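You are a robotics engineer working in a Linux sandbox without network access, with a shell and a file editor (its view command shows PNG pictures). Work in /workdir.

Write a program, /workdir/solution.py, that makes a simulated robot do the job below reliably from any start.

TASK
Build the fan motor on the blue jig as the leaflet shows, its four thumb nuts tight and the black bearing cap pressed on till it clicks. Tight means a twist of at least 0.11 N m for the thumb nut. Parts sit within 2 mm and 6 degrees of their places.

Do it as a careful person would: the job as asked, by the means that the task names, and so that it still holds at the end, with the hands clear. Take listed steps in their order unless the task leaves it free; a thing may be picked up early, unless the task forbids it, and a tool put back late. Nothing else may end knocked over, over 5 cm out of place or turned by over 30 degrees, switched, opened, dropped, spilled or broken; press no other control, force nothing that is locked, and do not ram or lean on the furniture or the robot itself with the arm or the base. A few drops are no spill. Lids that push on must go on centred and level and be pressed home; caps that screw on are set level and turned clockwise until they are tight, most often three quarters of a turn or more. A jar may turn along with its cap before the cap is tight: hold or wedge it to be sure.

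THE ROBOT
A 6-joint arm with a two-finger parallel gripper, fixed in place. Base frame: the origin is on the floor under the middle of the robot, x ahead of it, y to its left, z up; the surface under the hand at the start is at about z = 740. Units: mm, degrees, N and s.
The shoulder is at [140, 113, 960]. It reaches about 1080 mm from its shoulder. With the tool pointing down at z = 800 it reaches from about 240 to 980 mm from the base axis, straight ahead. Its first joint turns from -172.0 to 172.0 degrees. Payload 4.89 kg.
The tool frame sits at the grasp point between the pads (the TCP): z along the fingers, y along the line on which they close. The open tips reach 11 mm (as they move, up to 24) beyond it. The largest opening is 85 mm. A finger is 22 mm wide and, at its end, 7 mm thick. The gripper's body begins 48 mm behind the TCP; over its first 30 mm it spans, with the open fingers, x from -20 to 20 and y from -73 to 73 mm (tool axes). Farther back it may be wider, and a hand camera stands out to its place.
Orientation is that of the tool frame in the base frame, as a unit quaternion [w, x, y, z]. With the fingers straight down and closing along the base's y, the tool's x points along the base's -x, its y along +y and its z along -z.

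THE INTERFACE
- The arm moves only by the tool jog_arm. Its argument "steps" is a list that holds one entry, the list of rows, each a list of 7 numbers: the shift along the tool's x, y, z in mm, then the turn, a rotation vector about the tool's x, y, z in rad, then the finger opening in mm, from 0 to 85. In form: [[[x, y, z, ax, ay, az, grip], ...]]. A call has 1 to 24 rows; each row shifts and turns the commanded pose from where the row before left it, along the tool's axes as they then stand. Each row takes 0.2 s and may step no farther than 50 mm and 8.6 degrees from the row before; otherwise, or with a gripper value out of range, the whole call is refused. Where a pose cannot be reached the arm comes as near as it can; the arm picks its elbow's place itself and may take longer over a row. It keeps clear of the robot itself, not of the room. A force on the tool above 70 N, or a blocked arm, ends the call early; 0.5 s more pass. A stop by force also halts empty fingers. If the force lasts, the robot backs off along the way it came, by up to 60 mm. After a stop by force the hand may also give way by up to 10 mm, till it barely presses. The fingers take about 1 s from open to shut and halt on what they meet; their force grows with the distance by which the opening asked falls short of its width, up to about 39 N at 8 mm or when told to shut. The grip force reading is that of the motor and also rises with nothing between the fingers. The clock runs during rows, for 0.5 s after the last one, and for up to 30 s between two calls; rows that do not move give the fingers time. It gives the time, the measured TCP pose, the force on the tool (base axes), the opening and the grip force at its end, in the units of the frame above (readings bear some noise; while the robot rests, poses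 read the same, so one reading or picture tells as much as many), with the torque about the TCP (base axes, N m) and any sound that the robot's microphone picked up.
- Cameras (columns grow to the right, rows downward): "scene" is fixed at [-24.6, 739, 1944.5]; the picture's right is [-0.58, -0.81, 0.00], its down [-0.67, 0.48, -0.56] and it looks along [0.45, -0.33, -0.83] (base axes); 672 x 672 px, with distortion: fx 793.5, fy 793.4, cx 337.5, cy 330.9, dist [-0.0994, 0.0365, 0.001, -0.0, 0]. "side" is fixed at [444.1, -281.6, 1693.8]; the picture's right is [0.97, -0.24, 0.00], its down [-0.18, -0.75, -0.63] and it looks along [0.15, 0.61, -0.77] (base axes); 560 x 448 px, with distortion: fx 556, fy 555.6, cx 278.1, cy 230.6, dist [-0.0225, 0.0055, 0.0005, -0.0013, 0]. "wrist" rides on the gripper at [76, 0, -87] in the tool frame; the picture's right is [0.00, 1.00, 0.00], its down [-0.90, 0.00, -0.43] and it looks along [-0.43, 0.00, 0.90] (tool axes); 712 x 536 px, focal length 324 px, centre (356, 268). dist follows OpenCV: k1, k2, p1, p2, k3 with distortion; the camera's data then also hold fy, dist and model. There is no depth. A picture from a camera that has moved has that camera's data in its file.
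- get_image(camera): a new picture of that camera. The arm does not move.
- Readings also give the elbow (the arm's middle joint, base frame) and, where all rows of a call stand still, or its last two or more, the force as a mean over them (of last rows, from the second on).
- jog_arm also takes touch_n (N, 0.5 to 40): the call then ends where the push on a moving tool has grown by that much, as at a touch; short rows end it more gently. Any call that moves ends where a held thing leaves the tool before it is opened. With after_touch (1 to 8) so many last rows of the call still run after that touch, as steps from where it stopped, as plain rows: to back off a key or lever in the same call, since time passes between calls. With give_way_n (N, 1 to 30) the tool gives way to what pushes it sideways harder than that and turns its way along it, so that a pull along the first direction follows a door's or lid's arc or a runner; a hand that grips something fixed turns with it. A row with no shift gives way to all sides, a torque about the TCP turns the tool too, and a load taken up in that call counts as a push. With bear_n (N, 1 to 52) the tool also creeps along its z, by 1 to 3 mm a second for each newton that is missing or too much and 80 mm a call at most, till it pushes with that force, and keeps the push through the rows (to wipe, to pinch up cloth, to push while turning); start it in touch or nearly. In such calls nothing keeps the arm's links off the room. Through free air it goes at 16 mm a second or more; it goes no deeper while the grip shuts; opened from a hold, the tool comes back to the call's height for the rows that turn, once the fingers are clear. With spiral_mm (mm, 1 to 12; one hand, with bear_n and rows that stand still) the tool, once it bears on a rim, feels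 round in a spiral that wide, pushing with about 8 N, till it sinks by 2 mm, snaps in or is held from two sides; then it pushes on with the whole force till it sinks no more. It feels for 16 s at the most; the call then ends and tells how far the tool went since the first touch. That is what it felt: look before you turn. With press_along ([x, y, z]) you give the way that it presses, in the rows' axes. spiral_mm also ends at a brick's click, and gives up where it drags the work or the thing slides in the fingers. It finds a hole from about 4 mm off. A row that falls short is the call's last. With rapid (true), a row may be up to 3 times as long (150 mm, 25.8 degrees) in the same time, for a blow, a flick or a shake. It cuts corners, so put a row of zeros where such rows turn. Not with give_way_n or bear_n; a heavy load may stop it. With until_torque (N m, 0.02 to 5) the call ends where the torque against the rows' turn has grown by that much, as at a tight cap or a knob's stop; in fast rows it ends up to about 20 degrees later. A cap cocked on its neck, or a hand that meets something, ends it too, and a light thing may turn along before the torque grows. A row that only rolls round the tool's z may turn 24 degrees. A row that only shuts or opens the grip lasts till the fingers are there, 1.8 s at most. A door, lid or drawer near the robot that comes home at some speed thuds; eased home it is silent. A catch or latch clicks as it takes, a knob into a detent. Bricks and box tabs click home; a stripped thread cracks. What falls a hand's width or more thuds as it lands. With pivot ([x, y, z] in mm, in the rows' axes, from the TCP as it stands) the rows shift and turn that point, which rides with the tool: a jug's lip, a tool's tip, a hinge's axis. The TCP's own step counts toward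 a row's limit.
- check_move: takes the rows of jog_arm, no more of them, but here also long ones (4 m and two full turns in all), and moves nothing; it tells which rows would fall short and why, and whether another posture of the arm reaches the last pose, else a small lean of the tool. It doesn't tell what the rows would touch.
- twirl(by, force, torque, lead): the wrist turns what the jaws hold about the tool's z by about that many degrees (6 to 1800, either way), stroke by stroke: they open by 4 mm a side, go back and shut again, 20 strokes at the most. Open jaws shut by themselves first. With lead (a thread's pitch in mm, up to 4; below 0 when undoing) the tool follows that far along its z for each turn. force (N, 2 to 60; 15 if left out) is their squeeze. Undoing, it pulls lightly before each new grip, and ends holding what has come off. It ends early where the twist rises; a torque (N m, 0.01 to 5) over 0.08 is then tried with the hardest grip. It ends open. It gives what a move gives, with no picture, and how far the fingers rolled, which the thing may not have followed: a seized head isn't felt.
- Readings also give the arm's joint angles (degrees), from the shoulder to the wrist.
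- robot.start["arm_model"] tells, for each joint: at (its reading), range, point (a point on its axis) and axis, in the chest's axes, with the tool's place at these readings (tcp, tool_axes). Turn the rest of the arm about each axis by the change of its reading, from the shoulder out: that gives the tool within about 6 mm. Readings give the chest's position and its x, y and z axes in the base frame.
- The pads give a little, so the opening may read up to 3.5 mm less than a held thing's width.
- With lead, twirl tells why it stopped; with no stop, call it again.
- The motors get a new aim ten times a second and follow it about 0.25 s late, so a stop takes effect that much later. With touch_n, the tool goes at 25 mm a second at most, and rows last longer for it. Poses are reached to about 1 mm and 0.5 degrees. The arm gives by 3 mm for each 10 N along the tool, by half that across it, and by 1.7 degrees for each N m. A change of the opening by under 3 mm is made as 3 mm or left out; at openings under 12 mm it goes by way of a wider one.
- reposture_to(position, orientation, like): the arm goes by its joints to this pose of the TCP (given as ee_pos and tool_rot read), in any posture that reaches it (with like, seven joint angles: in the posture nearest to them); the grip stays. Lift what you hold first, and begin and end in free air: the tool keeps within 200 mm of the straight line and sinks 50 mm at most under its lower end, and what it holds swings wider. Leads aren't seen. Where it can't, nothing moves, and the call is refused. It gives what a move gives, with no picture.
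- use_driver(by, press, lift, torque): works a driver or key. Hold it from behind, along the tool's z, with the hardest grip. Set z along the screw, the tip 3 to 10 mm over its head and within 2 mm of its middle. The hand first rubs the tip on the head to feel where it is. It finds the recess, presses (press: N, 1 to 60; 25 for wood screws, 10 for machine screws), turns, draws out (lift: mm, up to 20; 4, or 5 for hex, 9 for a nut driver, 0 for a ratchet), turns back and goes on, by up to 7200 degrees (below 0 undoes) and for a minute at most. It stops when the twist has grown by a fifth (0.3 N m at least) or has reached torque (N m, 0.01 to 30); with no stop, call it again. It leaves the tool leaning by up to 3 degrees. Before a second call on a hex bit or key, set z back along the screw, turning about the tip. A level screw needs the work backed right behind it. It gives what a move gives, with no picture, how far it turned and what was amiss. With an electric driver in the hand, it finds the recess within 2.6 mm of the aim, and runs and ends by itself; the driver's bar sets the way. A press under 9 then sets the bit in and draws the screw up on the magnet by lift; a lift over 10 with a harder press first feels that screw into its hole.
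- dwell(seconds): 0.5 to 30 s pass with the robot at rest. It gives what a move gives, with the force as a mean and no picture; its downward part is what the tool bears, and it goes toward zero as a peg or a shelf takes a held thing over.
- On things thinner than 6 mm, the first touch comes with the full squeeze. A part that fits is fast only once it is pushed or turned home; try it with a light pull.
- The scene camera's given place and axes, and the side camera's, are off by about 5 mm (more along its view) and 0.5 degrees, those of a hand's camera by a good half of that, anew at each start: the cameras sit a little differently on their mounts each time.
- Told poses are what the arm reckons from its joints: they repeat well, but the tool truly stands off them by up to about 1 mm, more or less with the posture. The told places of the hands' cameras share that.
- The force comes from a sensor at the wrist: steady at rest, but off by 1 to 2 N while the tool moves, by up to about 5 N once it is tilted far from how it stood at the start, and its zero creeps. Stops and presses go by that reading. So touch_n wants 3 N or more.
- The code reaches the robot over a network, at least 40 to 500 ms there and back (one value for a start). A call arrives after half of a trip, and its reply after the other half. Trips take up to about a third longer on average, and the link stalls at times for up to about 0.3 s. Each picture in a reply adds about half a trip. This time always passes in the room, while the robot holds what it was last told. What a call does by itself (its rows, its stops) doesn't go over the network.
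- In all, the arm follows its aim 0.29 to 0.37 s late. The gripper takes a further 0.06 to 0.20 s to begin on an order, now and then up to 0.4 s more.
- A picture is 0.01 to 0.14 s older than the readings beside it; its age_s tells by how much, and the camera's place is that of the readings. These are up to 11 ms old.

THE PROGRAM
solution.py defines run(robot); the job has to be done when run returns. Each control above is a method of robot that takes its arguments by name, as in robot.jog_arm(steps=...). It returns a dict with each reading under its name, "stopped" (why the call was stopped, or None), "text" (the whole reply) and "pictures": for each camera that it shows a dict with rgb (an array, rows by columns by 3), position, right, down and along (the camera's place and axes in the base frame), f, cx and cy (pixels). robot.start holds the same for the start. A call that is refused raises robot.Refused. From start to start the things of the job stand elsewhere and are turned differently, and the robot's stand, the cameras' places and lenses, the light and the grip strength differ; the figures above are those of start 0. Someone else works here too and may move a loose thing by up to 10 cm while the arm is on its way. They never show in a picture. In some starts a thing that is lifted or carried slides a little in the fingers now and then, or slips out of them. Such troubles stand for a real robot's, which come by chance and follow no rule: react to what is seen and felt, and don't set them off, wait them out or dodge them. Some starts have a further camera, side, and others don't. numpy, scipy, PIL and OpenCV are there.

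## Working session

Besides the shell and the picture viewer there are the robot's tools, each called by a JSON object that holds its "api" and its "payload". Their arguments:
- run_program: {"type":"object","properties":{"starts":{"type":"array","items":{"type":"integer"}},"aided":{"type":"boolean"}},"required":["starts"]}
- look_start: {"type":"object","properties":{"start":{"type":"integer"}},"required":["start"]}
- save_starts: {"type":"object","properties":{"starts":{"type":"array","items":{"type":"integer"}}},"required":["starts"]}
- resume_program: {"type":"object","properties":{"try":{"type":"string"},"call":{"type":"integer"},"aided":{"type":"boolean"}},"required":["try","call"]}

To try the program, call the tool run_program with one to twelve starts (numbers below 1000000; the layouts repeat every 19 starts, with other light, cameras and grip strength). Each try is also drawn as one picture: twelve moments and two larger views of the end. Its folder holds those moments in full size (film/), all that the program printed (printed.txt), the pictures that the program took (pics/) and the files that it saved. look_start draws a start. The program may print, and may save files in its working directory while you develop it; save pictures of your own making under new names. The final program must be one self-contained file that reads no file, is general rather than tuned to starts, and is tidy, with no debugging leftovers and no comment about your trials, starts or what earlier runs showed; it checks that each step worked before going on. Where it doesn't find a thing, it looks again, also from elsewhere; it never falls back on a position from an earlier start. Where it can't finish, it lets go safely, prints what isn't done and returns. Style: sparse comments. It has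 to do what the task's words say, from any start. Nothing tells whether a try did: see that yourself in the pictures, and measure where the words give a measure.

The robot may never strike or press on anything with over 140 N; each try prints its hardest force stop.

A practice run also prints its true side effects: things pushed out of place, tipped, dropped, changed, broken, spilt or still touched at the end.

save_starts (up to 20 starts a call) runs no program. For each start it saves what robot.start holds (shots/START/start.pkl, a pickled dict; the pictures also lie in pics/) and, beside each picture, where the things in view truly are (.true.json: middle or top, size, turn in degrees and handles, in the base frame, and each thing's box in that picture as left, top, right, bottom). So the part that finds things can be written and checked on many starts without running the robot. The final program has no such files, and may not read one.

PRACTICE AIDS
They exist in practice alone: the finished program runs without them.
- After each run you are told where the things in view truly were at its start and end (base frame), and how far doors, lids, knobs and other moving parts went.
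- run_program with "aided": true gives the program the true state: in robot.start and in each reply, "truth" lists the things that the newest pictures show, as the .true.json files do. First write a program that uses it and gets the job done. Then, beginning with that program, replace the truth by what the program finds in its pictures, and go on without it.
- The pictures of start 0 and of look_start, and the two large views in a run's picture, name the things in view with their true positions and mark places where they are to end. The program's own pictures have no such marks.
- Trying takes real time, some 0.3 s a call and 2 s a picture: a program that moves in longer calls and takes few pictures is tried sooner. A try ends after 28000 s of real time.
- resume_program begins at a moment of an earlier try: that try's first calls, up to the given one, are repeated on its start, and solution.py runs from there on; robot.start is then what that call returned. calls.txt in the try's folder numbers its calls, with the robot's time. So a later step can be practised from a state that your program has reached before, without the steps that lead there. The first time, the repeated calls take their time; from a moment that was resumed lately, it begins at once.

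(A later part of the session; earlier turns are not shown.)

```bash
cd /workdir; for s in 5 13; do echo "== $s"; cat runs/020_start$s/log.txt | cut -c1-200; done
```

```text
== 5
<2><4><6><8><10><12>jig [820.86 314.38 757.86   0.18] mount [ 2.46  1.7  -3.98] [ 0.16 -0.06 -0.28] share 0.91 shift [ 0.78 -0.08 -0.12]
--- step 0 call 12 t 21.4
<14>  stock [('nut', 724, 69), ('nut', 724, 131), ('slee', 856, 132), ('bush', 790, 132), ('nut', 724, 7), ('bush', 790, 70), ('roto', 856, 70), ('nut', 790, 8), ('cap', 856, 8)]
<16>  stock [('shie', 831, 615), ('shie', 730, 512), ('stat', 837, 519), ('ring', 747, 585), ('ring', 700, 630)]
<18>rear end shield above [729.8  511.89 744.29   3.7 ] 0.97 [true [730.0, 513.0] foot -14.0 yaw -86.0 tilt 0]
<21>  down 3.7 0 72 [ 0.43  0.64  0.   -0.47] 0.61 
<23>  gripped 58.0 36.6 [-0.08  0.16 27.19] 0.55
<25>  in hand 0.25 0.43 58.0 36.1 [true [891.0, 314.0] foot 117.0 yaw -90.0 tilt 0]
  motor [ 0.16  0.04  0.   -0.04] 0.88
  lowered [ 0.93 -0.04  5.13] [ 0.   0.6 -1.1] stopped in row 1: the force on the tool changed by
  spiral [0.53 0.46 0.23] [-7.2 -3.1  5.3] 
<33>  seated [0.29 0.21 0.   1.01] 0.78 [ 31.2    0.14 136.13] [true [820.0, 315.0] foot 0.0 yaw -89.0 tilt 0]
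--- step 1 call 33 t 73.6
<35>felt oil ring above [747.23 585.22 744.29   0.  ] 0.98 [true [747.0, 586.0] foot -14.0 yaw -86.0 tilt 0]
<38>  down 0.0 0 36 [0.02 0.23 0.   0.  ] 0.88 
<40>  gripped 19.5 3.1 [-1.61  0.58 30.11] 0.52
<42>  in hand -0.25 0.41 19.5 2.6 [true [895.0, 317.0] foot 114.0 yaw -86.0 tilt 1]
  motor [ 0.14 -0.27  0.    1.  ] 0.95
  lowered [1.47 1.12 0.21] [-0.5  0.2  0.5] stopped in row 1: the held thing left the tool; th
  lowered [1.37 1.12 0.21] [-0.6  0.   0.8] stopped in row 1: the force on the tool changed by
<50>  seated [0.77 0.18 0.   0.  ] 0.89 [ 39.74   0.25 228.97] [true [821.0, 315.0] foot 3.0 yaw -85.0 tilt 0]
--- step 2 call 50 t 97.4
<52>bronze bush above [789.84 131.49 744.29   0.  ] 0.92 [true [790.0, 132.0] foot -14.0 yaw -90.0 tilt 0]
<55>  down 0.0 0 32 [0.33 0.26 0.   0.  ] 0.79 
<57>  gripped 18.0 37.3 [-0.37  0.02 35.98] 0.66
<59>  in hand -0.5 0.76 18.0 38.3 [true [892.0, 317.0] foot 108.0 yaw -89.0 tilt 1]
  motor [ 0.08 -0.11  0.    0.38] 0.95
  lowered [-0.1   0.19  0.63] [0.1 0.4 1.1] stopped in row 1: the force on the tool changed by
<65>  seated [-0.36 -0.32  0.    0.  ] 0.64 [ 20.32   0.78 116.46] [true [820.0, 315.0] foot 3.0 yaw -89.0 tilt 0]
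--- step 3 call 65 t 117.2
<67>wound stator above [837.39 518.6  744.29   3.75] 0.87 [true [837.0, 519.0] foot -14.0 yaw -86.0 tilt 0]
<70>  down 3.75 6 72 [-0.35  0.5   0.   -0.01] 0.6 
<72>  gripped 58.0 36.8 [ 2.29 -0.05 30.32] 0.46
<74>  in hand 0.0 0.41 58.0 37.5 [true [790.0, 519.0] foot 30.0 yaw -86.0 tilt 0]
  set down [789.39 518.6  744.29   3.75] [ 0.4  -0.19  0.12] stopped in row 2: the force on the tool  [true [790.0, 519.0] foot -14.0 yaw -86.0 tilt 0]
<79>wound stator above [790.28 518.08 744.29   3.9 ] 0.95 [true [790.0, 519.0] foot -14.0 yaw -86.0 tilt 0]
<82>  down 3.9 0 72 [-0.32  0.26  0.    0.13] 0.69 
<84>  gripped 58.0 37.7 [-0.05 -0.06 30.23] 0.56
<86>  in hand -0.25 0.61 58.0 37.4 [true [892.0, 314.0] foot 114.0 yaw -89.0 tilt 1]
  motor [ 0.11 -0.26  0.    0.4 ] 0.95
  lowered [ 0.45  0.75 33.48] [-0.2  0.2 -3.7] stopped in row 1: the force on the tool changed by
  spiral [-0.85  1.55  1.48] [ 0.4 -4.5  2.2] 
<93>  seated [-0.36  1.5   0.   -0.47] 0.46 [18.45  0.85 96.83] [true [819.0, 316.0] foot 14.0 yaw -90.0 tilt 0]
--- step 4 call 93 t 177.4
<95>rotor above [856.15  68.63 744.29   0.  ] 0.93 [true [856.0, 70.0] foot -14.0 yaw -90.0 tilt 0]
<98>  down 0.0 0 21.5 [0.42 1.14 0.   0.  ] 0.76 
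<100>  gripped 7.8 37.7 [ 0.76 -0.1  78.27] 0.84
<102>  in hand 0.25 0.83 7.8 37.5 [true [891.0, 315.0] foot 80.0 yaw -90.0 tilt 0]
  motor [-0.39  0.65 13.   -0.17] 0.83
  lowered [-0.05 -0.2   0.34] [ 0.1  0.1 -0.9] stopped in row 1: the force on the tool changed by
<109>  seated [ 0.44 -0.7   0.    0.  ] 0.53 [ 25.16   0.19 105.46] [true [819.0, 315.0] foot 3.0 yaw -90.0 tilt 0]
--- step 5 call 109 t 201.0
<111>spacer sleeve above [856.19 131.06 744.29   0.  ] 0.95 [true [856.0, 132.0] foot -14.0 yaw -90.0 tilt 0]
<114>  down 0.0 0 29 [0.19 0.71 0.   0.  ] 0.86 
<116>  gripped 15.2 37.6 [ 0.09  0.02 26.78] 0.58
<118>  in hand -1.0 0.69 14.9 38.0 [true [891.0, 316.0] foot 126.0 yaw -90.0 tilt 1]
  motor [-0.5   0.75 13.   -0.21] 0.81
  shaft [ 0.   -0.75  0.  ] 0.69
  lowered [ 0.32 -1.09  1.03] [0.2 0.5 1.3] stopped in row 2: the force on the tool changed by
<124>  seated [ 0.76 -0.88  0.    0.  ] 0.62 [  3.82   0.77 116.08] [true [819.0, 315.0] foot 42.0 yaw -90.0 tilt 0]
--- step 6 call 124 t 223.4
<126>front end shield above [831.33 614.61 744.29   3.7 ] 0.98 [true [831.0, 615.0] foot -14.0 yaw -86.0 tilt 0]
<129>  down 3.7 21 72 [0.49 0.23 0.   0.06] 0.81 
<131>  gripped 58.0 37.0 [ 3.38 -0.08 25.01] 0.77
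<133>  in hand 0.0 0.64 58.0 37.0 [true [759.0, 567.0] foot 30.0 yaw -86.0 tilt 0]
  set down [759.33 566.61 744.29   3.7 ] [-0.13  0.38 -0.15] stopped in row 2: the force on the tool  [true [759.0, 567.0] foot -14.0 yaw -86.0 tilt 0]
<138>front end shield above [759.   566.68 744.29   4.03] 1.0 [true [759.0, 567.0] foot -14.0 yaw -86.0 tilt 0]
<141>  down 4.03 0 72 [-0.22  0.07  0.   -0.02] 0.94 
<143>  gripped 58.0 37.2 [-0.54 -0.08 25.72] 0.89
<145>  in hand 0.0 0.68 58.0 36.9 [true [891.0, 315.0] foot 126.0 yaw -90.0 tilt 0]
  motor [-0.28 -0.48 13.   -0.05] 0.87
  shaft [-0.25  0.25  0.  ] 0.69
  lowered [-0.37  0.24 13.3 ] [0.7 0.3 0.9] stopped in row 2: the force on the tool changed by
  spiral [0.53 0.64 0.2 ] [0.1 0.  0.5] stopped in row 3: it sank and bears again, or is held from t
<153>  seated [0.41 0.36 0.   0.01] 0.67 [ 31.03   0.17 109.92] [true [820.0, 315.0] foot 42.0 yaw -90.0 tilt 0]
--- step 7 call 153 t 270.8
<155>thumb nut above [724.05 131.17 744.29   0.  ] 0.99 [true [724.0, 132.0] foot -14.0 yaw -90.0 tilt 0]
<158>  down 0.0 0 32.5 [-0.06  0.4   0.    0.  ] 0.8 
<160>  gripped 18.9 38.4 [-0.26 -0.04 31.48] 0.69
<162>  in hand -0.5 0.79 18.9 37.5 [true [892.0, 315.0] foot 127.0 yaw -90.0 tilt 0]
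  motor [ 0.33 -0.56 42.   -0.14] 0.9
  lowered [-0.27 -0.54  4.14] [0.1 0.6 0.7] stopped in row 1: the force on the tool changed by
  spiral [ 1.73  0.46 -0.06] [-4.1  1.8  6.5] 
   strokes [-0.04 -0.12 -2.55] -47.5 18.9 
   strokes [-0.04 -0.12 -2.75] -47.5 18.9 
   strokes [-0.04 -0.12 -2.65] -47.5 18.0 
   strokes [-0.04 -0.22 -2.35] -47.5 18.9 
   strokes [ 0.06 -0.32 -2.75] -47.5 18.0 
   strokes [-0.14 -0.22 -2.75] -47.5 18.3 
   strokes [-0.24  0.28 -3.05] -47.5 18.9 
   strokes [ 0.06 -0.22 -2.85] -47.5 18.9 
   strokes [-0.14  0.28 -2.65] -47.5 18.3 
   strokes [-0.04  0.58 -2.25] 0.29 18.0 stopped in row 16: the torque grew by the amount a
   twist -11.71 0.16 18.0 
   twist -17.71 0.2 18.0 
<185>  seated [-0.58  0.55  0.    0.  ] 0.54 [ 38.18   0.77 117.6 ] [true [843.0, 292.0] foot 57.0 yaw -133.0 tilt 0]
--- step 8 call 185 t 370.8
<187>thumb nut above [724.08  69.27 744.29   0.  ] 0.98 [true [724.0, 70.0] foot -14.0 yaw -90.0 tilt 0]
<190>  down 0.0 0 32.5 [-0.2   0.47  0.    0.  ] 0.77 
<192>  gripped 18.9 38.1 [ 0.55 -0.08 31.92] 0.68
<194>  in hand -0.5 0.76 18.9 38.1 [true [892.0, 315.0] foot 126.0 yaw -90.0 tilt 1]
  motor [ 0.33 -1.   42.   -0.71] 0.8
  lowered [-0.47  0.73  0.49] [0.3 0.1 0.3] stopped in row 1: the force on the tool changed by
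   strokes [-0.22  0.43 -0.05] -47.5 18.9 
   strokes [-0.32  0.53 -0.45] -47.5 18.9 
   strokes [-0.42  0.43 -0.45] -47.5 18.3 
   strokes [-0.62  0.33 -0.25] -47.5 18.0 
   strokes [-0.52  0.33 -0.25] -47.5 18.9 
   strokes [-0.52  0.33  0.05] -47.5 18.0 
   strokes [-0.42  0.33  0.05] -47.5 18.9 
   strokes [-0.22  0.83 -0.15] -47.5 18.0 
   strokes [-0.52  0.43 -0.05] -47.5 18.9 
   strokes [-0.22  0.13  0.15] -22.46 18.0 stopped in row 8: the torque grew by the amount as
   twist -34.46 0.1 18.0 
   twist -46.46 0.15 18.0 
   twist 35.5 0.13 18.9 
   twist 26.5 0.03 18.3 
   twist 14.5 0.22 18.0 
<220>  seated [-0.32  1.11  0.    0.  ] 0.73 [ 38.28   0.77 115.9 ] [true [797.0, 338.0] foot 57.0 yaw -136.0 tilt 0]
--- step 9 call 220 t 457.6
<222>thumb nut above [789.89   7.31 744.29   0.  ] 0.98 [true [790.0, 8.0] foot -14.0 yaw -90.0 tilt 0]
<225>  down 0.0 0 32.5 [0.32 0.4  0.   0.  ] 0.68 
<227>  gripped 18.9 37.7 [ 0.46 -0.06 31.99] 0.57
<229>  in hand -0.5 0.77 18.3 38.2 [true [892.0, 312.0] foot 127.0 yaw -106.0 tilt 0]
  motor [-0.25 -1.06 42.   -0.61] 0.71
  lowered [-0.04 -0.28  3.43] [ 0.8  0.1 -0.1] stopped in row 1: the force on the tool changed by
  spiral [ 2.76  1.42 -0.37] [-3.2 -1.   1.1] stopped in row 3: it sank and bears again, or is held from t
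   strokes [-0.81  1.07 -0.25] -47.5 18.9 
   strokes [-0.61  1.07  0.15] -47.5 18.9 
   strokes [-0.31  0.97  0.25] -47.5 18.0 
   strokes [-0.41  1.17  0.05] -47.5 18.9 
   strokes [-0.61  1.07 -0.05] -47.5 18.9 
   strokes [-0.51  1.07 -0.25] -47.5 18.9 
   strokes [-0.31  1.07 -0.15] -47.5 18.0 
   strokes [-0.81  1.07 -0.15] -47.5 18.9 
   strokes [-0.51  1.07  0.15] -47.5 18.0 
   strokes [-0.71  0.67  0.05] 8.81 18.0 stopped in row 16: the torque grew by the amount a
   twist -3.19 0.22 18.0 
<251>  seated [0.51 1.03 0.   0.  ] 0.57 [ 38.83   0.77 120.52] [true [843.0, 338.0] foot 57.0 yaw -65.0 tilt 0]
--- step 10 call 251 t 551.6
<253>thumb nut above [723.99   7.45 744.29   0.  ] 0.99 [true [724.0, 8.0] foot -14.0 yaw -90.0 tilt 0]
<256>  down 0.0 0 32.5 [0.19 0.13 0.   0.  ] 0.76 
<258>  gripped 18.9 38.0 [ 1.14  0.06 31.91] 0.63
<260>  in hand -0.5 0.76 18.9 37.8 [true [891.0, 313.0] foot 127.0 yaw -100.0 tilt 0]
  motor [ 0.03 -0.84 42.   -0.87] 0.64
  lowered [-0.17  0.76  0.01] [0.5 0.8 1.4] stopped in row 1: the force on the tool changed by
   strokes [-0.85  0.51 -0.15] -47.5 18.0 
   strokes [-0.45  0.61 -0.05] -47.5 18.9 
   strokes [-0.15  0.41  0.05] -47.5 18.9 
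   strokes [-0.35  0.41  0.15] -47.5 18.9 
   strokes [-0.25  0.51 -0.05] -47.5 18.9 
   strokes [-0.25  0.41  0.05] -47.5 18.9 
   strokes [-0.05  0.51 -0.55] -47.5 18.3 
   strokes [-0.05  0.61 -0.15] -47.5 18.9 
   strokes [ 0.25  0.51 -0.45] -47.5 18.0 
   strokes [ 0.15  0.51 -0.35] -30.07 24.8 stopped in row 9: the torque grew by the amount as
<279>  seated [0.01 0.57 0.   0.  ] 0.72 [ 38.09   0.78 115.72] [true [797.0, 292.0] foot 57.0 yaw -35.0 tilt 0]
Traceback (most recent call last):
  File "solution.py", line 1046, in run
    job.install(STEPS[job.done]); job.done += 1
    ~~~~~~~~~~~^^^^^^^^^^^^^^^^^
  File "solution.py", line 988, in install
    raise Trouble('DEV STOP')
<run_path>.Trouble: DEV STOP

<280><281><282><283>
== 13
<2><4><6><8><10><12>jig [818.99 314.54 756.82   0.01] mount [ 0.2   0.67 -0.05] [ 0.22 -0.03 -0.2 ] share 0.93 shift [-0.74  0.08  0.02]
--- step 0 call 12 t 20.3
<14>  stock [('nut', 724, 69), ('nut', 724, 132), ('slee', 856, 132), ('bush', 790, 132), ('roto', 856, 70), ('bush', 790, 70), ('nut', 724, 8), ('nut', 790, 8), ('cap', 856, 8)]
<16>  stock [('shie', 831, 599), ('stat', 839, 503), ('shie', 732, 493), ('ring', 748, 567), ('ring', 700, 611)]
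<18>rear end shield above [732.34 493.49 743.1    5.08] 0.96 [true [732.0, 494.0] foot -12.8 yaw -85.0 tilt 0]
<21>  down 5.08 0 72 [ 0.05  0.15  0.   -0.15] 0.59 
<23>  gripped 58.0 29.3 [-0.74  0.26 26.85] 0.54
<25>  in hand 0.0 0.4 58.0 29.7 [true [892.0, 315.0] foot 119.2 yaw -90.0 tilt 0]
  motor [ 0.15  0.23  0.   -0.05] 0.86
  lowered [ 0.27 -0.03  0.45] [-0.6  0.   0.7] stopped in row 1: the force on the tool changed by
<32>  seated [ 0.16 -0.51  0.   -0.01] 0.74 [ 38.74   0.11 121.37] [true [820.0, 315.0] foot 1.2 yaw -90.0 tilt 0]
--- step 1 call 32 t 54.0
<34>felt oil ring above [747.57 567.33 743.1    0.  ] 0.98 [true [748.0, 568.0] foot -12.8 yaw -85.0 tilt 0]
<37>  down 0.0 0 36 [-0.16  0.02  0.    0.  ] 0.91 
<39>  gripped 19.5 2.7 [ 0.33  0.71 30.2 ] 0.55
<41>  in hand -0.5 0.41 19.5 2.7 [true [891.0, 314.0] foot 116.2 yaw -84.0 tilt 1]
  motor [ 0.01 -0.45  0.   -0.04] 0.95
  lowered [0.24 0.09 0.5 ] [-0.3  0.3  1.3] stopped in row 1: the force on the tool changed by
<47>  seated [-0.17 -0.33  0.    0.  ] 0.86 [ 42.43   0.26 226.02] [true [820.0, 314.0] foot 4.2 yaw -84.0 tilt 0]
--- step 2 call 47 t 72.5
<49>bronze bush above [789.65 131.7  743.1    0.  ] 0.88 [true [790.0, 132.0] foot -12.8 yaw -90.0 tilt 0]
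<52>  down 0.0 0 32 [0.25 0.12 0.   0.  ] 0.72 
<54>  gripped 18.0 29.9 [-0.13 -0.01 36.41] 0.63
<56>  in hand -0.5 0.76 18.0 29.8 [true [891.0, 314.0] foot 109.2 yaw -90.0 tilt 1]
  motor [-0.12 -0.56  0.   -0.03] 0.95
  lowered [ 0.02 -0.01  0.39] [-0.3 -0.9  0.9] stopped in row 1: the force on the tool changed by
<62>  seated [-2.48 -0.24  0.    0.  ] 0.68 [ 21.5    0.74 127.7 ] [true [820.0, 314.0] foot 4.2 yaw -90.0 tilt 0]
--- step 3 call 62 t 94.7
<64>wound stator above [839.39 503.14 743.1    5.17] 0.86 [true [840.0, 504.0] foot -12.8 yaw -85.0 tilt 0]
<67>  down 5.17 6 72 [-0.81  0.35  0.   -0.09] 0.51 
<69>  gripped 58.0 29.8 [ 1.75 -0.36 30.5 ] 0.43
<71>  in hand 0.0 0.36 58.0 28.7 [true [804.0, 504.0] foot 32.2 yaw -85.0 tilt 0]
  set down [803.39 503.14 743.1    5.17] [ 0.08 -0.56  0.08] stopped in row 2: the force on the tool  [true [804.0, 504.0] foot -12.8 yaw -85.0 tilt 0]
<76>wound stator above [804.1  503.08 743.1    5.09] 0.94 [true [804.0, 504.0] foot -12.8 yaw -85.0 tilt 0]
<79>  down 5.09 0 72 [-0.42 -0.13  0.    0.14] 0.68 
<81>  gripped 58.0 29.6 [ 0.4   0.04 30.28] 0.54
  HEARD 82 ['thud']
  go stop stopped in row 6: the held thing left the tool; the commanded pose is  [-39.91  87.73  -0.  ]
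<83>  in hand 2.5 0.04 0.0 21.7 [true [811.0, 488.0] foot -12.8 yaw -88.0 tilt 0]
  LOST [851.7 401.6 901.8] thud
<87>  seated [ 0.64 -1.87  0.   -0.35] 0.04 [ 23.75   0.23 112.22] [true [811.0, 488.0] foot -12.8 yaw -88.0 tilt 0]
  NOT SEATED
Traceback (most recent call last):
  File "solution.py", line 1046, in run
    job.install(STEPS[job.done]); job.done += 1
    ~~~~~~~~~~~^^^^^^^^^^^^^^^^^
  File "solution.py", line 988, in install
    raise Trouble('DEV STOP')
<run_path>.Trouble: DEV STOP

<88><89><90><91>
```

```bash
cd /workdir; for s in 0 7; do echo "== $s"; cat runs/020_start$s/log.txt | cut -c1-200; done
```

```text
== 0
<2><4><6><8><10><12>jig [669.22 364.76 757.61  -0.07] mount [-3.37  0.81  6.6 ] [0.19 0.01 0.27] share 0.9 shift [-0.75  0.16  0.13]
--- step 0 call 12 t 24.2
<14>  stock [('nut', 574, 120), ('nut', 574, 58), ('nut', 574, 182), ('bush', 640, 182), ('slee', 706, 182), ('nut', 640, 58), ('bush', 640, 120), ('roto', 706, 120), ('cap', 706, 58)]
<16>  stock [('shie', 685, 656), ('stat', 676, 561), ('shie', 569, 571), ('ring', 598, 641), ('ring', 558, 692)]
<18>rear end shield above [568.83 570.83 743.78  -5.5 ] 0.95 [true [568.0, 571.0] foot -13.5 yaw -95.0 tilt 0]
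<21>  down -5.5 0 72 [ 0.37  0.21  0.   -0.5 ] 0.56 
<23>  gripped 57.9 37.3 [-1.26  0.04 26.76] 0.55
<25>  in hand -1.75 0.35 57.9 38.5 [true [742.0, 365.0] foot 118.5 yaw -90.0 tilt 0]
  motor [-0.13  0.33  0.   -0.09] 0.81
  lowered [0.82 0.01 3.01] [ 1.9 -0.3 -1.6] stopped in row 1: the force on the tool changed by
  spiral [ 0.52  0.41 -1.59] [  0.9 -13.    6.6] 
<32>  seated [-0.62 -0.04  0.   -0.99] 0.72 [ 56.97   0.1  116.69] [true [668.0, 365.0] foot 0.5 yaw -91.0 tilt 0]
--- step 1 call 32 t 81.5
<34>felt oil ring above [597.48 640.53 743.78   0.  ] 0.99 [true [597.0, 641.0] foot -13.5 yaw -95.0 tilt 0]
<37>  down 0.0 0 36 [-0.12 -0.16  0.    0.  ] 0.89 
<39>  gripped 19.5 3.8 [ 0.55 -0.67 29.82] 0.59
<41>  in hand -0.5 0.42 19.5 3.0 [true [741.0, 366.0] foot 113.5 yaw -98.0 tilt 2]
  motor [-1.68  0.39  0.   -1.05] 0.94
  lowered [ 0.04 -0.14  0.79] [ 0.8 -0.1  1.2] stopped in row 1: the force on the tool changed by
<48>  seated [0.07 0.38 0.   0.  ] 0.91 [ 47.69   0.26 194.7 ] [true [668.0, 366.0] foot 3.5 yaw -98.0 tilt 0]
--- step 2 call 48 t 108.3
<50>bronze bush above [640.08 182.   743.78   0.  ] 0.92 [true [640.0, 182.0] foot -13.5 yaw -90.0 tilt 0]
<53>  down 0.0 0 32 [0.31 0.28 0.   0.  ] 0.65 
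<55>  gripped 18.0 38.7 [-0.11 -0.01 36.29] 0.55
<57>  in hand -0.5 0.72 18.0 39.0 [true [740.0, 364.0] foot 108.5 yaw -91.0 tilt 0]
  motor [-1.3  0.6  0.  -0.6] 0.92
  lowered [-0.26  0.18  0.53] [ 0.7 -0.4  1.2] stopped in row 1: the force on the tool changed by
<63>  seated [-2.72  0.04  0.    0.  ] 0.64 [ 22.45   0.74 108.44] [true [668.0, 366.0] foot 3.5 yaw -91.0 tilt 0]
--- step 3 call 63 t 132.2
<65>wound stator above [676.63 561.1  743.78  -5.45] 0.97 [true [676.0, 561.0] foot -13.5 yaw -95.0 tilt 0]
<68>  down -5.45 0 72 [-1.   -0.68  0.    0.09] 0.62 
<70>  gripped 57.9 38.3 [ 1.01 -0.25 30.16] 0.54
<72>  in hand 0.0 0.55 57.9 38.8 [true [740.0, 365.0] foot 114.5 yaw -91.0 tilt 0]
  motor [-1.36  0.81  0.   -0.53] 0.93
  lowered [ 0.27  0.64 44.06] [ 0.2 -0.6 -4.1] stopped in row 1: the force on the tool changed by
  spiral [ 0.07 -0.06  1.76] [ 0.4 -0.3 -1.8] stopped in row 3: it sank and bears again, or is held from t
<78>  in hand -0.25 0.54 57.9 38.1 [true [740.0, 364.0] foot 114.5 yaw -90.0 tilt 0]
  motor [-1.39  0.82  0.   -0.43] 0.92
  lowered [ 0.6   0.24 41.16] [ 0.7 -0.7 -2.1] stopped in row 1: the force on the tool changed by
  spiral [ 0.4  -0.76  8.06] [ 0.4 -0.2 -2. ] stopped in row 3: it sank and bears again, or is held from t
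<83>  in hand -7.25 0.58 57.9 38.4 [true [740.0, 365.0] foot 108.5 yaw -91.0 tilt 1]
  motor [-1.2   0.59  0.   -0.62] 0.92
  lowered [ 0.32 -0.73 33.41] [-0.3 -0.7 -2. ] stopped in row 2: the force on the tool changed by
  spiral [-0.98 -0.13  0.61] [ 0.6  0.3 -2. ] stopped in row 3: it sank and bears again, or is held from t
<90>  seated [-0.71 -0.11  0.    0.75] 0.5 [ 20.87   0.83 103.41] [true [668.0, 366.0] foot 14.5 yaw -90.0 tilt 0]
--- step 4 call 90 t 191.3
<92>rotor above [706.41 120.57 743.78   0.  ] 0.97 [true [706.0, 120.0] foot -13.5 yaw -90.0 tilt 0]
<95>  down 0.0 0 21.5 [-0.02 -0.62  0.    0.  ] 0.68 
<97>  gripped 7.5 38.2 [ 0.47  0.39 79.03] 0.84
<99>  in hand -0.75 0.7 7.5 39.2 [true [740.0, 363.0] foot 80.5 yaw -91.0 tilt 0]
  motor [-2.43  0.59 13.   -0.18] 0.84
  lowered [ 0.29 -0.4   0.29] [0.4 0.4 0.2] stopped in row 1: the force on the tool changed by
<106>  seated [ 0.4  -0.56  0.    0.  ] 0.49 [37.87  0.17 95.31] [true [667.0, 365.0] foot 3.5 yaw -90.0 tilt 0]
--- step 5 call 106 t 217.9
<108>spacer sleeve above [706.05 181.84 743.78   0.  ] 0.95 [true [706.0, 182.0] foot -13.5 yaw -90.0 tilt 0]
<111>  down 0.0 0 29 [0.13 0.12 0.   0.  ] 0.74 
<113>  gripped 14.7 38.9 [ 0.3  -0.01 27.24] 0.46
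<115>  in hand -0.5 0.63 14.7 38.7 [true [739.0, 364.0] foot 127.5 yaw -91.0 tilt 0]
  motor [-2.    0.66 13.   -0.18] 0.84
  shaft [-0.25 -0.75  0.  ] 0.8
  lowered [-0.18 -1.27  4.78] [0.6 0.3 0.7] stopped in row 2: the force on the tool changed by
  spiral [-1.28 -1.67  1.68] [-0.3 -0.2  6.2] 
<120>  in hand -0.25 0.62 14.7 38.6 [true [739.0, 365.0] foot 124.5 yaw -92.0 tilt 0]
  motor [-2.2  -0.33 13.   -0.07] 0.82
  shaft [-0.25  0.    0.  ] 0.82
  lowered [-0.48  0.12  1.98] [0.5 0.1 1. ] stopped in row 2: the force on the tool changed by
  spiral [-0.88  1.32  1.78] [ 1.3 -1.1  6.2] 
<126>  in hand 0.0 0.64 14.7 39.1 [true [739.0, 366.0] foot 123.5 yaw -90.0 tilt 1]
  motor [-2.49  0.12 13.   -0.09] 0.81
  shaft [ 0.   -0.25  0.  ] 0.86
  lowered [ 0.21 -0.63  1.88] [ 0.3 -0.4  1.3] stopped in row 2: the force on the tool changed by
  spiral [-1.09  0.77  1.88] [ 1.8 -1.6  7. ] 
<131>  in hand -0.25 0.63 14.7 39.1 [true [739.0, 366.0] foot 123.5 yaw -89.0 tilt 0]
  motor [-2.52  0.27 13.   -0.05] 0.84
  shaft [ 0.25 -0.25  0.  ] 0.83
  lowered [1.24 0.32 4.78] [ 0.2 -0.5  1. ] stopped in row 2: the force on the tool changed by
  spiral [1.44 0.92 1.78] [-1.2 -1.3  5.8] 
<136>  in hand 0.5 0.66 14.7 38.5 [true [738.0, 364.0] foot 125.5 yaw -115.0 tilt 0]
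  motor [-1.14  0.5  13.   -0.32] 0.77
  shaft [-0.5   0.25  0.  ] 0.76
  lowered [-0.53  0.09  1.18] [ 0.6 -0.3  1.7] stopped in row 2: the force on the tool changed by
<143>  seated [0.47 0.02 0.   0.  ] 0.59 [  5.37   0.74 129.54] [true [668.0, 365.0] foot 42.5 yaw -115.0 tilt 0]
--- step 6 call 143 t 352.9
<145>front end shield above [685.31 656.17 743.78  -5.45] 0.99 [true [685.0, 656.0] foot -13.5 yaw -95.0 tilt 0]
<148>  down -5.45 0 72 [ 0.16  0.02  0.   -0.03] 0.92 
<150>  gripped 57.9 37.7 [ 0.88  0.02 25.84] 0.9
<152>  in hand 0.0 0.61 57.9 37.8 [true [739.0, 364.0] foot 127.5 yaw -91.0 tilt 0]
  motor [-1.56  0.43 13.    0.08] 0.84
  shaft [0.   0.25 0.  ] 0.78
  lowered [ 0.01 -0.01  0.48] [ 0.1 -0.5  1.1] stopped in row 2: the force on the tool changed by
<159>  seated [-0.05 -0.15  0.   -0.45] 0.64 [ 50.06   0.15 105.84] [true [668.0, 365.0] foot 42.5 yaw -90.0 tilt 0]
--- step 7 call 159 t 382.7
<161>thumb nut above [573.86 181.76 743.78   0.  ] 0.99 [true [574.0, 182.0] foot -13.5 yaw -90.0 tilt 0]
<164>  down 0.0 0 32.5 [-0.02  0.15  0.    0.  ] 0.8 
<166>  gripped 18.9 38.9 [ 0.14  0.05 31.49] 0.66
<168>  in hand -0.5 0.7 18.9 38.6 [true [741.0, 365.0] foot 127.5 yaw -90.0 tilt 0]
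  motor [-1.4   0.41 42.   -0.28] 0.88
  lowered [ 0.13 -0.03  0.33] [ 0.2 -0.3  0.2] stopped in row 1: the force on the tool changed by
   strokes [ 0.07  0.03 -0.44] -47.5 18.0 
   strokes [ 0.07 -0.07 -0.24] -47.5 18.9 
   strokes [-0.03  0.03 -0.44] -47.5 18.9 
   strokes [-0.13  0.03 -0.44] -47.5 18.9 
   strokes [-0.13  0.03 -0.34] -47.5 18.3 
   strokes [-0.03  0.03 -0.24] -47.5 18.9 
   strokes [-0.13  0.03 -0.54] -47.5 18.0 
   strokes [-0.03 -0.07 -0.44] -47.5 18.0 
   strokes [-0.13  0.03 -0.54] -47.5 18.3 
   strokes [-0.23  0.03 -0.04] -30.43 25.2 stopped in row 18: the torque grew by the amount a
<188>  seated [-0.3  -0.05  0.    0.  ] 0.49 [ 41.66   0.76 120.13] [true [691.0, 342.0] foot 57.5 yaw -119.0 tilt 0]
Traceback (most recent call last):
  File "solution.py", line 1046, in run
    job.install(STEPS[job.done]); job.done += 1
    ~~~~~~~~~~~^^^^^^^^^^^^^^^^^
  File "solution.py", line 988, in install
    raise Trouble('DEV STOP')
<run_path>.Trouble: DEV STOP

<189><190><191><192>
== 7
<2><4><6><8><10><12>jig [819.02 216.11 757.05   0.03] mount [ 0.13 -2.49  1.6 ] [-0.32  0.04 -0.11] share 0.85 shift [-0.19  0.88  0.07]
--- step 0 call 12 t 19.3
<14>  stock [('nut', 723, -30), ('slee', 855, 33), ('nut', 723, 32), ('bush', 789, 33), ('nut', 789, -91), ('roto', 855, -30), ('nut', 723, -92), ('bush', 789, -29), ('cap', 855, -91)]
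<16>  stock [('shie', 832, 517), ('stat', 845, 422), ('shie', 739, 406), ('ring', 750, 481), ('ring', 700, 522)]
<18>rear end shield above [738.91 406.29 743.28   7.92] 0.98 [true [739.0, 406.0] foot -13.0 yaw -82.0 tilt 0]
<21>  down 7.92 0 72 [0.6  0.04 0.   0.91] 0.61 
<23>  gripped 58.0 32.0 [-0.51  0.41 27.05] 0.58
<25>  in hand 0.0 0.48 58.0 31.4 [true [891.0, 215.0] foot 118.0 yaw -90.0 tilt 0]
  motor [ 0.03 -0.05  0.   -0.02] 0.93
  lowered [0.37 0.12 0.27] [ 0.8 -0.6  0.5] stopped in row 1: the force on the tool changed by
<32>  seated [0.17 0.01 0.   0.02] 0.84 [151.49   0.01 130.01] [true [820.0, 215.0] foot 1.0 yaw -90.0 tilt 0]
--- step 1 call 32 t 51.7
<34>felt oil ring above [750.54 480.48 743.28   0.  ] 0.99 [true [751.0, 481.0] foot -13.0 yaw -82.0 tilt 0]
<37>  down 0.0 0 36 [-0.41  0.2   0.    0.  ] 0.98 
<39>  gripped 20.0 2.1 [-0.25 -0.53 29.25] 0.63
<41>  in hand -0.25 0.56 20.0 1.8 [true [891.0, 217.0] foot 116.0 yaw -78.0 tilt 0]
  motor [-0.27 -0.15  0.    0.12] 0.94
  lowered [-0.49 -0.11  1.07] [ 0.3 -0.3  0.8] stopped in row 1: the force on the tool changed by
<47>  seated [-0.28  0.73  0.    0.  ] 0.91 [ 46.27   0.19 214.24] [true [819.0, 215.0] foot 4.0 yaw -75.0 tilt 0]
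--- step 2 call 47 t 73.1
<49>bronze bush above [789.01  32.93 743.28   0.  ] 0.84 [true [790.0, 32.0] foot -13.0 yaw -90.0 tilt 0]
<52>  down 0.0 0 32 [ 0.2  -0.55  0.    0.  ] 0.82 
<54>  gripped 17.9 31.8 [ 0.14  0.04 36.13] 0.72
<56>  in hand -0.5 0.84 17.9 31.9 [true [891.0, 214.0] foot 109.0 yaw -90.0 tilt 1]
  motor [-0.32  0.64  0.   -0.35] 0.94
  lowered [ 0.27 -0.43 10.19] [ 0.4 -0.3 -1. ] stopped in row 1: the force on the tool changed by
  spiral [2.17 1.17 0.49] [-3.9 -1.7  6.3] 
<64>  seated [1.92 1.08 0.   0.  ] 0.67 [ 21.02   0.71 118.02] [true [821.0, 216.0] foot 4.0 yaw -92.0 tilt 0]
--- step 3 call 64 t 111.2
<66>wound stator above [845.78 421.31 743.28   7.92] 0.97 [true [846.0, 421.0] foot -13.0 yaw -82.0 tilt 0]
<69>  down 7.92 0 72 [-0.46  0.23  0.    0.19] 0.65 
<71>  gripped 58.0 31.5 [-0.69 -0.43 29.31] 0.54
<73>  in hand -5.75 0.5 58.0 31.5 [true [893.0, 216.0] foot 108.0 yaw -90.0 tilt 1]
  motor [ 0.47  0.38  0.   -0.22] 0.95
  lowered [ 1.2  -0.45 44.65] [ 0.  -0.1 -2.5] stopped in row 1: the force on the tool changed by
  spiral [-0.2  -0.55  1.65] [ 0.5 -0.7 -1.9] stopped in row 3: it sank and bears again, or is held from t
<79>  in hand -0.25 0.44 58.0 31.6 [true [894.0, 215.0] foot 109.0 yaw -90.0 tilt 1]
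  motor [0.31 0.33 0.   0.34] 0.98
  lowered [ 0.77 -0.19 34.85] [-0.7 -0.8 -2.5] stopped in row 1: the force on the tool changed by
  spiral [-0.13 -0.59  1.85] [ 0.4 -0.3 -2. ] stopped in row 3: it sank and bears again, or is held from t
<84>  in hand -0.25 0.47 58.0 31.8 [true [893.0, 216.0] foot 110.0 yaw -90.0 tilt 1]
  motor [0.28 0.22 0.   0.46] 0.98
  lowered [ 0.41 -0.58  1.75] [-0.4  0.3 -2.2] stopped in row 2: the force on the tool changed by
  spiral [-1.29 -1.48  1.85] [ 1.3 -1.4 -0.3] 
<89>  in hand -0.25 0.47 58.0 32.2 [true [893.0, 214.0] foot 108.0 yaw -91.0 tilt 1]
  motor [-0.11 -0.01  0.   -0.73] 0.99
  lowered [ 0.48  0.04 34.05] [ 0.8 -1.  -2.7] stopped in row 1: the force on the tool changed by
  spiral [-0.32 -0.66  1.35] [-0.2 -0.6 -1.2] stopped in row 3: it sank and bears again, or is held from t
<97>  seated [ 0.34 -0.33  0.   -0.48] 0.58 [ 16.11   0.81 112.25] [true [820.0, 215.0] foot 15.0 yaw -91.0 tilt 0]
--- step 4 call 97 t 184.9
<99>rotor above [855.34 -29.76 743.28   0.  ] 0.98 [true [856.0, -30.0] foot -13.0 yaw -90.0 tilt 0]
<102>  down 0.0 0 21.5 [0.61 0.3  0.   0.  ] 0.79 
<104>  gripped 7.5 31.1 [-0.83  0.06 78.92] 0.82
<106>  in hand -0.25 0.85 7.5 32.1 [true [892.0, 214.0] foot 81.0 yaw -91.0 tilt 0]
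  motor [-0.03 -0.14 13.   -1.47] 0.76
  lowered [ 0.36 -0.06  0.59] [ 0.6 -0.8 -1.2] stopped in row 1: the force on the tool changed by
<112>  seated [-0.19  0.27  0.    0.  ] 0.56 [ 18.52   0.06 105.62] [true [820.0, 215.0] foot 4.0 yaw -92.0 tilt 0]
--- step 5 call 112 t 203.2
<114>spacer sleeve above [855.3   32.49 743.28   0.  ] 0.95 [true [856.0, 32.0] foot -13.0 yaw -90.0 tilt 0]
<117>  down 0.0 0 29 [0.35 0.07 0.   0.  ] 0.83 
<119>  gripped 14.8 31.8 [-0.25  0.06 26.66] 0.67
<121>  in hand -0.25 0.73 14.8 31.1 [true [892.0, 212.0] foot 128.0 yaw -91.0 tilt 0]
  motor [ 0.01 -0.48 13.   -1.21] 0.87
  shaft [-0.25  0.5   0.  ] 0.68
  lowered [0.02 0.29 1.76] [ 0.5 -0.7  0.6] stopped in row 2: the force on the tool changed by
  spiral [0.82 1.39 1.66] [-1.2 -1.7  5.2] 
<127>  in hand -0.25 0.74 14.8 31.8 [true [891.0, 214.0] foot 125.0 yaw -90.0 tilt 0]
  motor [ 0.09 -0.38 13.   -0.63] 0.78
  shaft [-0.25  0.    0.  ] 0.8
  lowered [-0.46 -0.    1.76] [ 0.2 -0.8  0.2] stopped in row 2: the force on the tool changed by
  spiral [0.24 1.1  1.66] [-0.7 -1.7  7.4] 
<132>  in hand 0.0 0.76 14.8 31.9 [true [892.0, 215.0] foot 124.0 yaw -90.0 tilt 0]
  motor [ 0.02 -0.14 13.    0.02] 0.81
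  shaft [ 0.   -0.25  0.  ] 0.74
  lowered [ 0.21 -0.24  1.66] [-0.1 -0.5 -0.5] stopped in row 2: the force on the tool changed by
  spiral [1.21 0.36 1.66] [-0.6 -1.3  6.8] 
<138>  in hand 0.0 0.75 14.8 32.1 [true [891.0, 217.0] foot 124.0 yaw -89.0 tilt 0]
  motor [ 0.39 -0.1  13.   -0.44] 0.8
  shaft [-0.25  0.25  0.  ] 0.77
  lowered [0.35 0.12 1.66] [ 0.4 -0.9 -0.2] stopped in row 2: the force on the tool changed by
  spiral [0.05 1.42 1.66] [ 0.3 -2.   4.4] 
<143>  in hand 0.0 0.76 14.8 31.0 [true [891.0, 215.0] foot 124.0 yaw -89.0 tilt 1]
  motor [ 0.57 -0.09 13.   -0.2 ] 0.81
  shaft [0.25 0.   0.  ] 0.77
  lowered [-1.13  0.71 69.66] [ 0.6 -0.3 -0.3] stopped in row 1: the force on the tool changed by
Traceback (most recent call last):
  File "solution.py", line 1046, in run
    job.install(STEPS[job.done]); job.done += 1
    ~~~~~~~~~~~^^^^^^^^^^^^^^^^^
  File "solution.py", line 979, in install
    fastened = self.put(step)
  File "solution.py", line 907, in put
    raise Trouble(f'the {part.name} would not go into its place')
<run_path>.Trouble: the spacer sleeve would not go into its place

<147><148><149><150>
```

```bash
cd /workdir; grep -A1 "^#8[0-4] " runs/020_start13/calls.log | cut -c1-1100 | sed 's/| joint angles.*heard/ heard/; s/| joint angles.*//' ; grep -A1 "^#275 " runs/020_start5/calls.log | tail -1| cut -c1-700; grep -A1 "^#30 \|^#28 " runs/020_start0/calls.log | cut -c1-900
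```

```text
#80 jog_arm {'steps': [[[0.0, 0.0, 0.0, 0.0, 0.0, 0.0, 0.0]]]}
   t: 120.6 | ee_pos: [804.3, 503.3, 773.4] | tool_rot: [0.0, -0.045, 0.999, 0.0] | force: [-0.8, -0.7, 0.5] | mean force: [-0.29, -0.4, 0.27] | wrist_torque: [0.16, -0.05, 0.01] | gripper_width: 58.0 | grasp_force: 29.6 
#81 get_image {'camera': 'wrist'}
   taken
#82 jog_arm {'steps': [[[0.0, 0.0, -42.81, 0.0, 0.0, 0.0, 0.0], [0.0, 0.0, -42.81, 0.0, 0.0, -0.0, 0.0], [0.0, 0.0, -42.81, 0.0, 0.0, -0.0, 0.0], [-14.08, -39.24, 0.0, -0.0, -0.0, 0.02, 0.0], [-14.77, -38.99, 0.0, -0.0, -0.0, 0.02, 0.0], [-15.47, -38.72, 0.0, -0.0, -0.0, 0.02, 0.0], [-16.16, -38.43, 0.0, -0.0, -0.0, 0.02, 0.0], [-16.84, -38.14, 0.0, -0.0, -0.0, 0.02, 0.0]]]}
   t: 123.0 | ee_pos: [851.7, 401.6, 901.8] | tool_rot: [0.0, -0.019, 1.0, 0.001] | force: [-0.9, 0.3, 0.1] | wrist_torque: [-0.05, -0.12, 0.0] | gripper_width: 0.0 | grasp_force: 21.7  heard: thud | stopped in row 6: the held thing left the tool; the commanded pose is now the measured one
#83 get_image {'camera': 'wrist'}
   taken
#84 jog_arm {'steps': [[[0.0, 0.0, 0.0, 0.0, 0.0, 0.0, 64.0]]]}
   t: 125.2 | ee_pos: [851.6, 401.8, 901.8] | tool_rot: [0.0, -0.02, 1.0, 0.0] | force: [-0.7, -0.1, -0.4] | mean force: [-0.51, 0.04, -0.26] | wrist_torque: [0.01, -0.1, -0.01] | gripper_width: 64.0 | grasp_force: 0.0 
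   t: 630.0 | ee_pos: [797.0, 291.4, 846.9] | tool_rot: [0.001, -0.124, 0.992, 0.002] | force: [0.4, -0.4, -0.4] | wrist_torque: [0.04, 0.07, -0.02] | gripper_width: 24.8 | grasp_force: 0.1 | joint angles: [11.8, 48.6, 0.0, 64.2, 113.0, 89.8, -2.5] | elbow: [370.9, 72.0, 1240.9] | joints allow a turn about the tool's z of: [170.0, -170.0] | chest position: [-0.0, -0.0, 960.0] | chest axes: [[1.0, 0.0, 0.0], [0.0, 1.0, 0.0], [0.0, 0.0, 1.0]] | stopped in row 9: the torque grew by the amount asked; the commanded pose is now the measured one
#28 jog_arm {'steps': [[[0.0, 0.0, 0.0, 0.0, 0.0, 0.0, 0.0], [0.0, 0.0, 0.0, 0.0, 0.0, 0.0, 0.0], [0.0, 0.0, 0.0, 0.0, 0.0, 0.0, 0.0]]], 'bear_n': 6, 'spiral_mm': 2}
   t: 75.9 | ee_pos: [669.1, 365.3, 784.4] | tool_rot: [0.0, 0.015, 1.0, -0.003] | force: [0.9, -13.0, 6.6] | mean force: [0.01, 0.32, 4.44] | wrist_torque: [-0.17, 0.02, 0.79] | gripper_width: 57.9 | grasp_force: 38.9 | joint angles: [20.2, 43.2, 0.0, 85.2, 128.3, 90.3, 21.9] | elbow: [331.1, 106.8, 1270.0] | joints allow a turn about the tool's z of: [150.0, -190.0] | the tool went since the first touch: [-0.4, 0.8, -0.4] | chest position: [-0.1, -0.3, 960.2] | chest axes: [[1.0, 0.0, 0.0001], [0.0, 1.0, 0.0004], [-0.0001, -0.0004, 1.0]]
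--
#30 jog_arm {'steps': [[[-0.0, -0.18, -29.52, 0.0, 0.0, 0.0, 64.0], [-0.0, -0.18, -29.52, 0.0, 0.0, 0.0, 64.0], [-0.0, -0.18, -29.52, 0.0, 0.0, 0.0, 64.0], [-0.0, -0.18, -29.52, 0.0, 0.0, 0.0, 64.0]]]}
   t: 80.1 | ee_pos: [667.8, 369.0, 899.5] | tool_rot: [-0.001, 0.015, 1.0, 0.001] | force: [0.6, 0.3, -0.2] | wrist_torque: [-0.04, 0.08, -0.01] | gripper_width: 63.9 | grasp_force: 0.0 | joint angles: [20.3, 34.9, 0.0, 80.2, 115.1, 89.9, 22.0] | elbow: [286.0, 91.0, 1307.8] | joints allow a turn about the tool's z of: [150.0, -190.0] | chest position: [0.0, 0.0, 960.2] | chest axes: [[1.0, 0.0, 0.0], [0.0, 1.0, 0.0], [0.0, 0.0, 1.0]]
```

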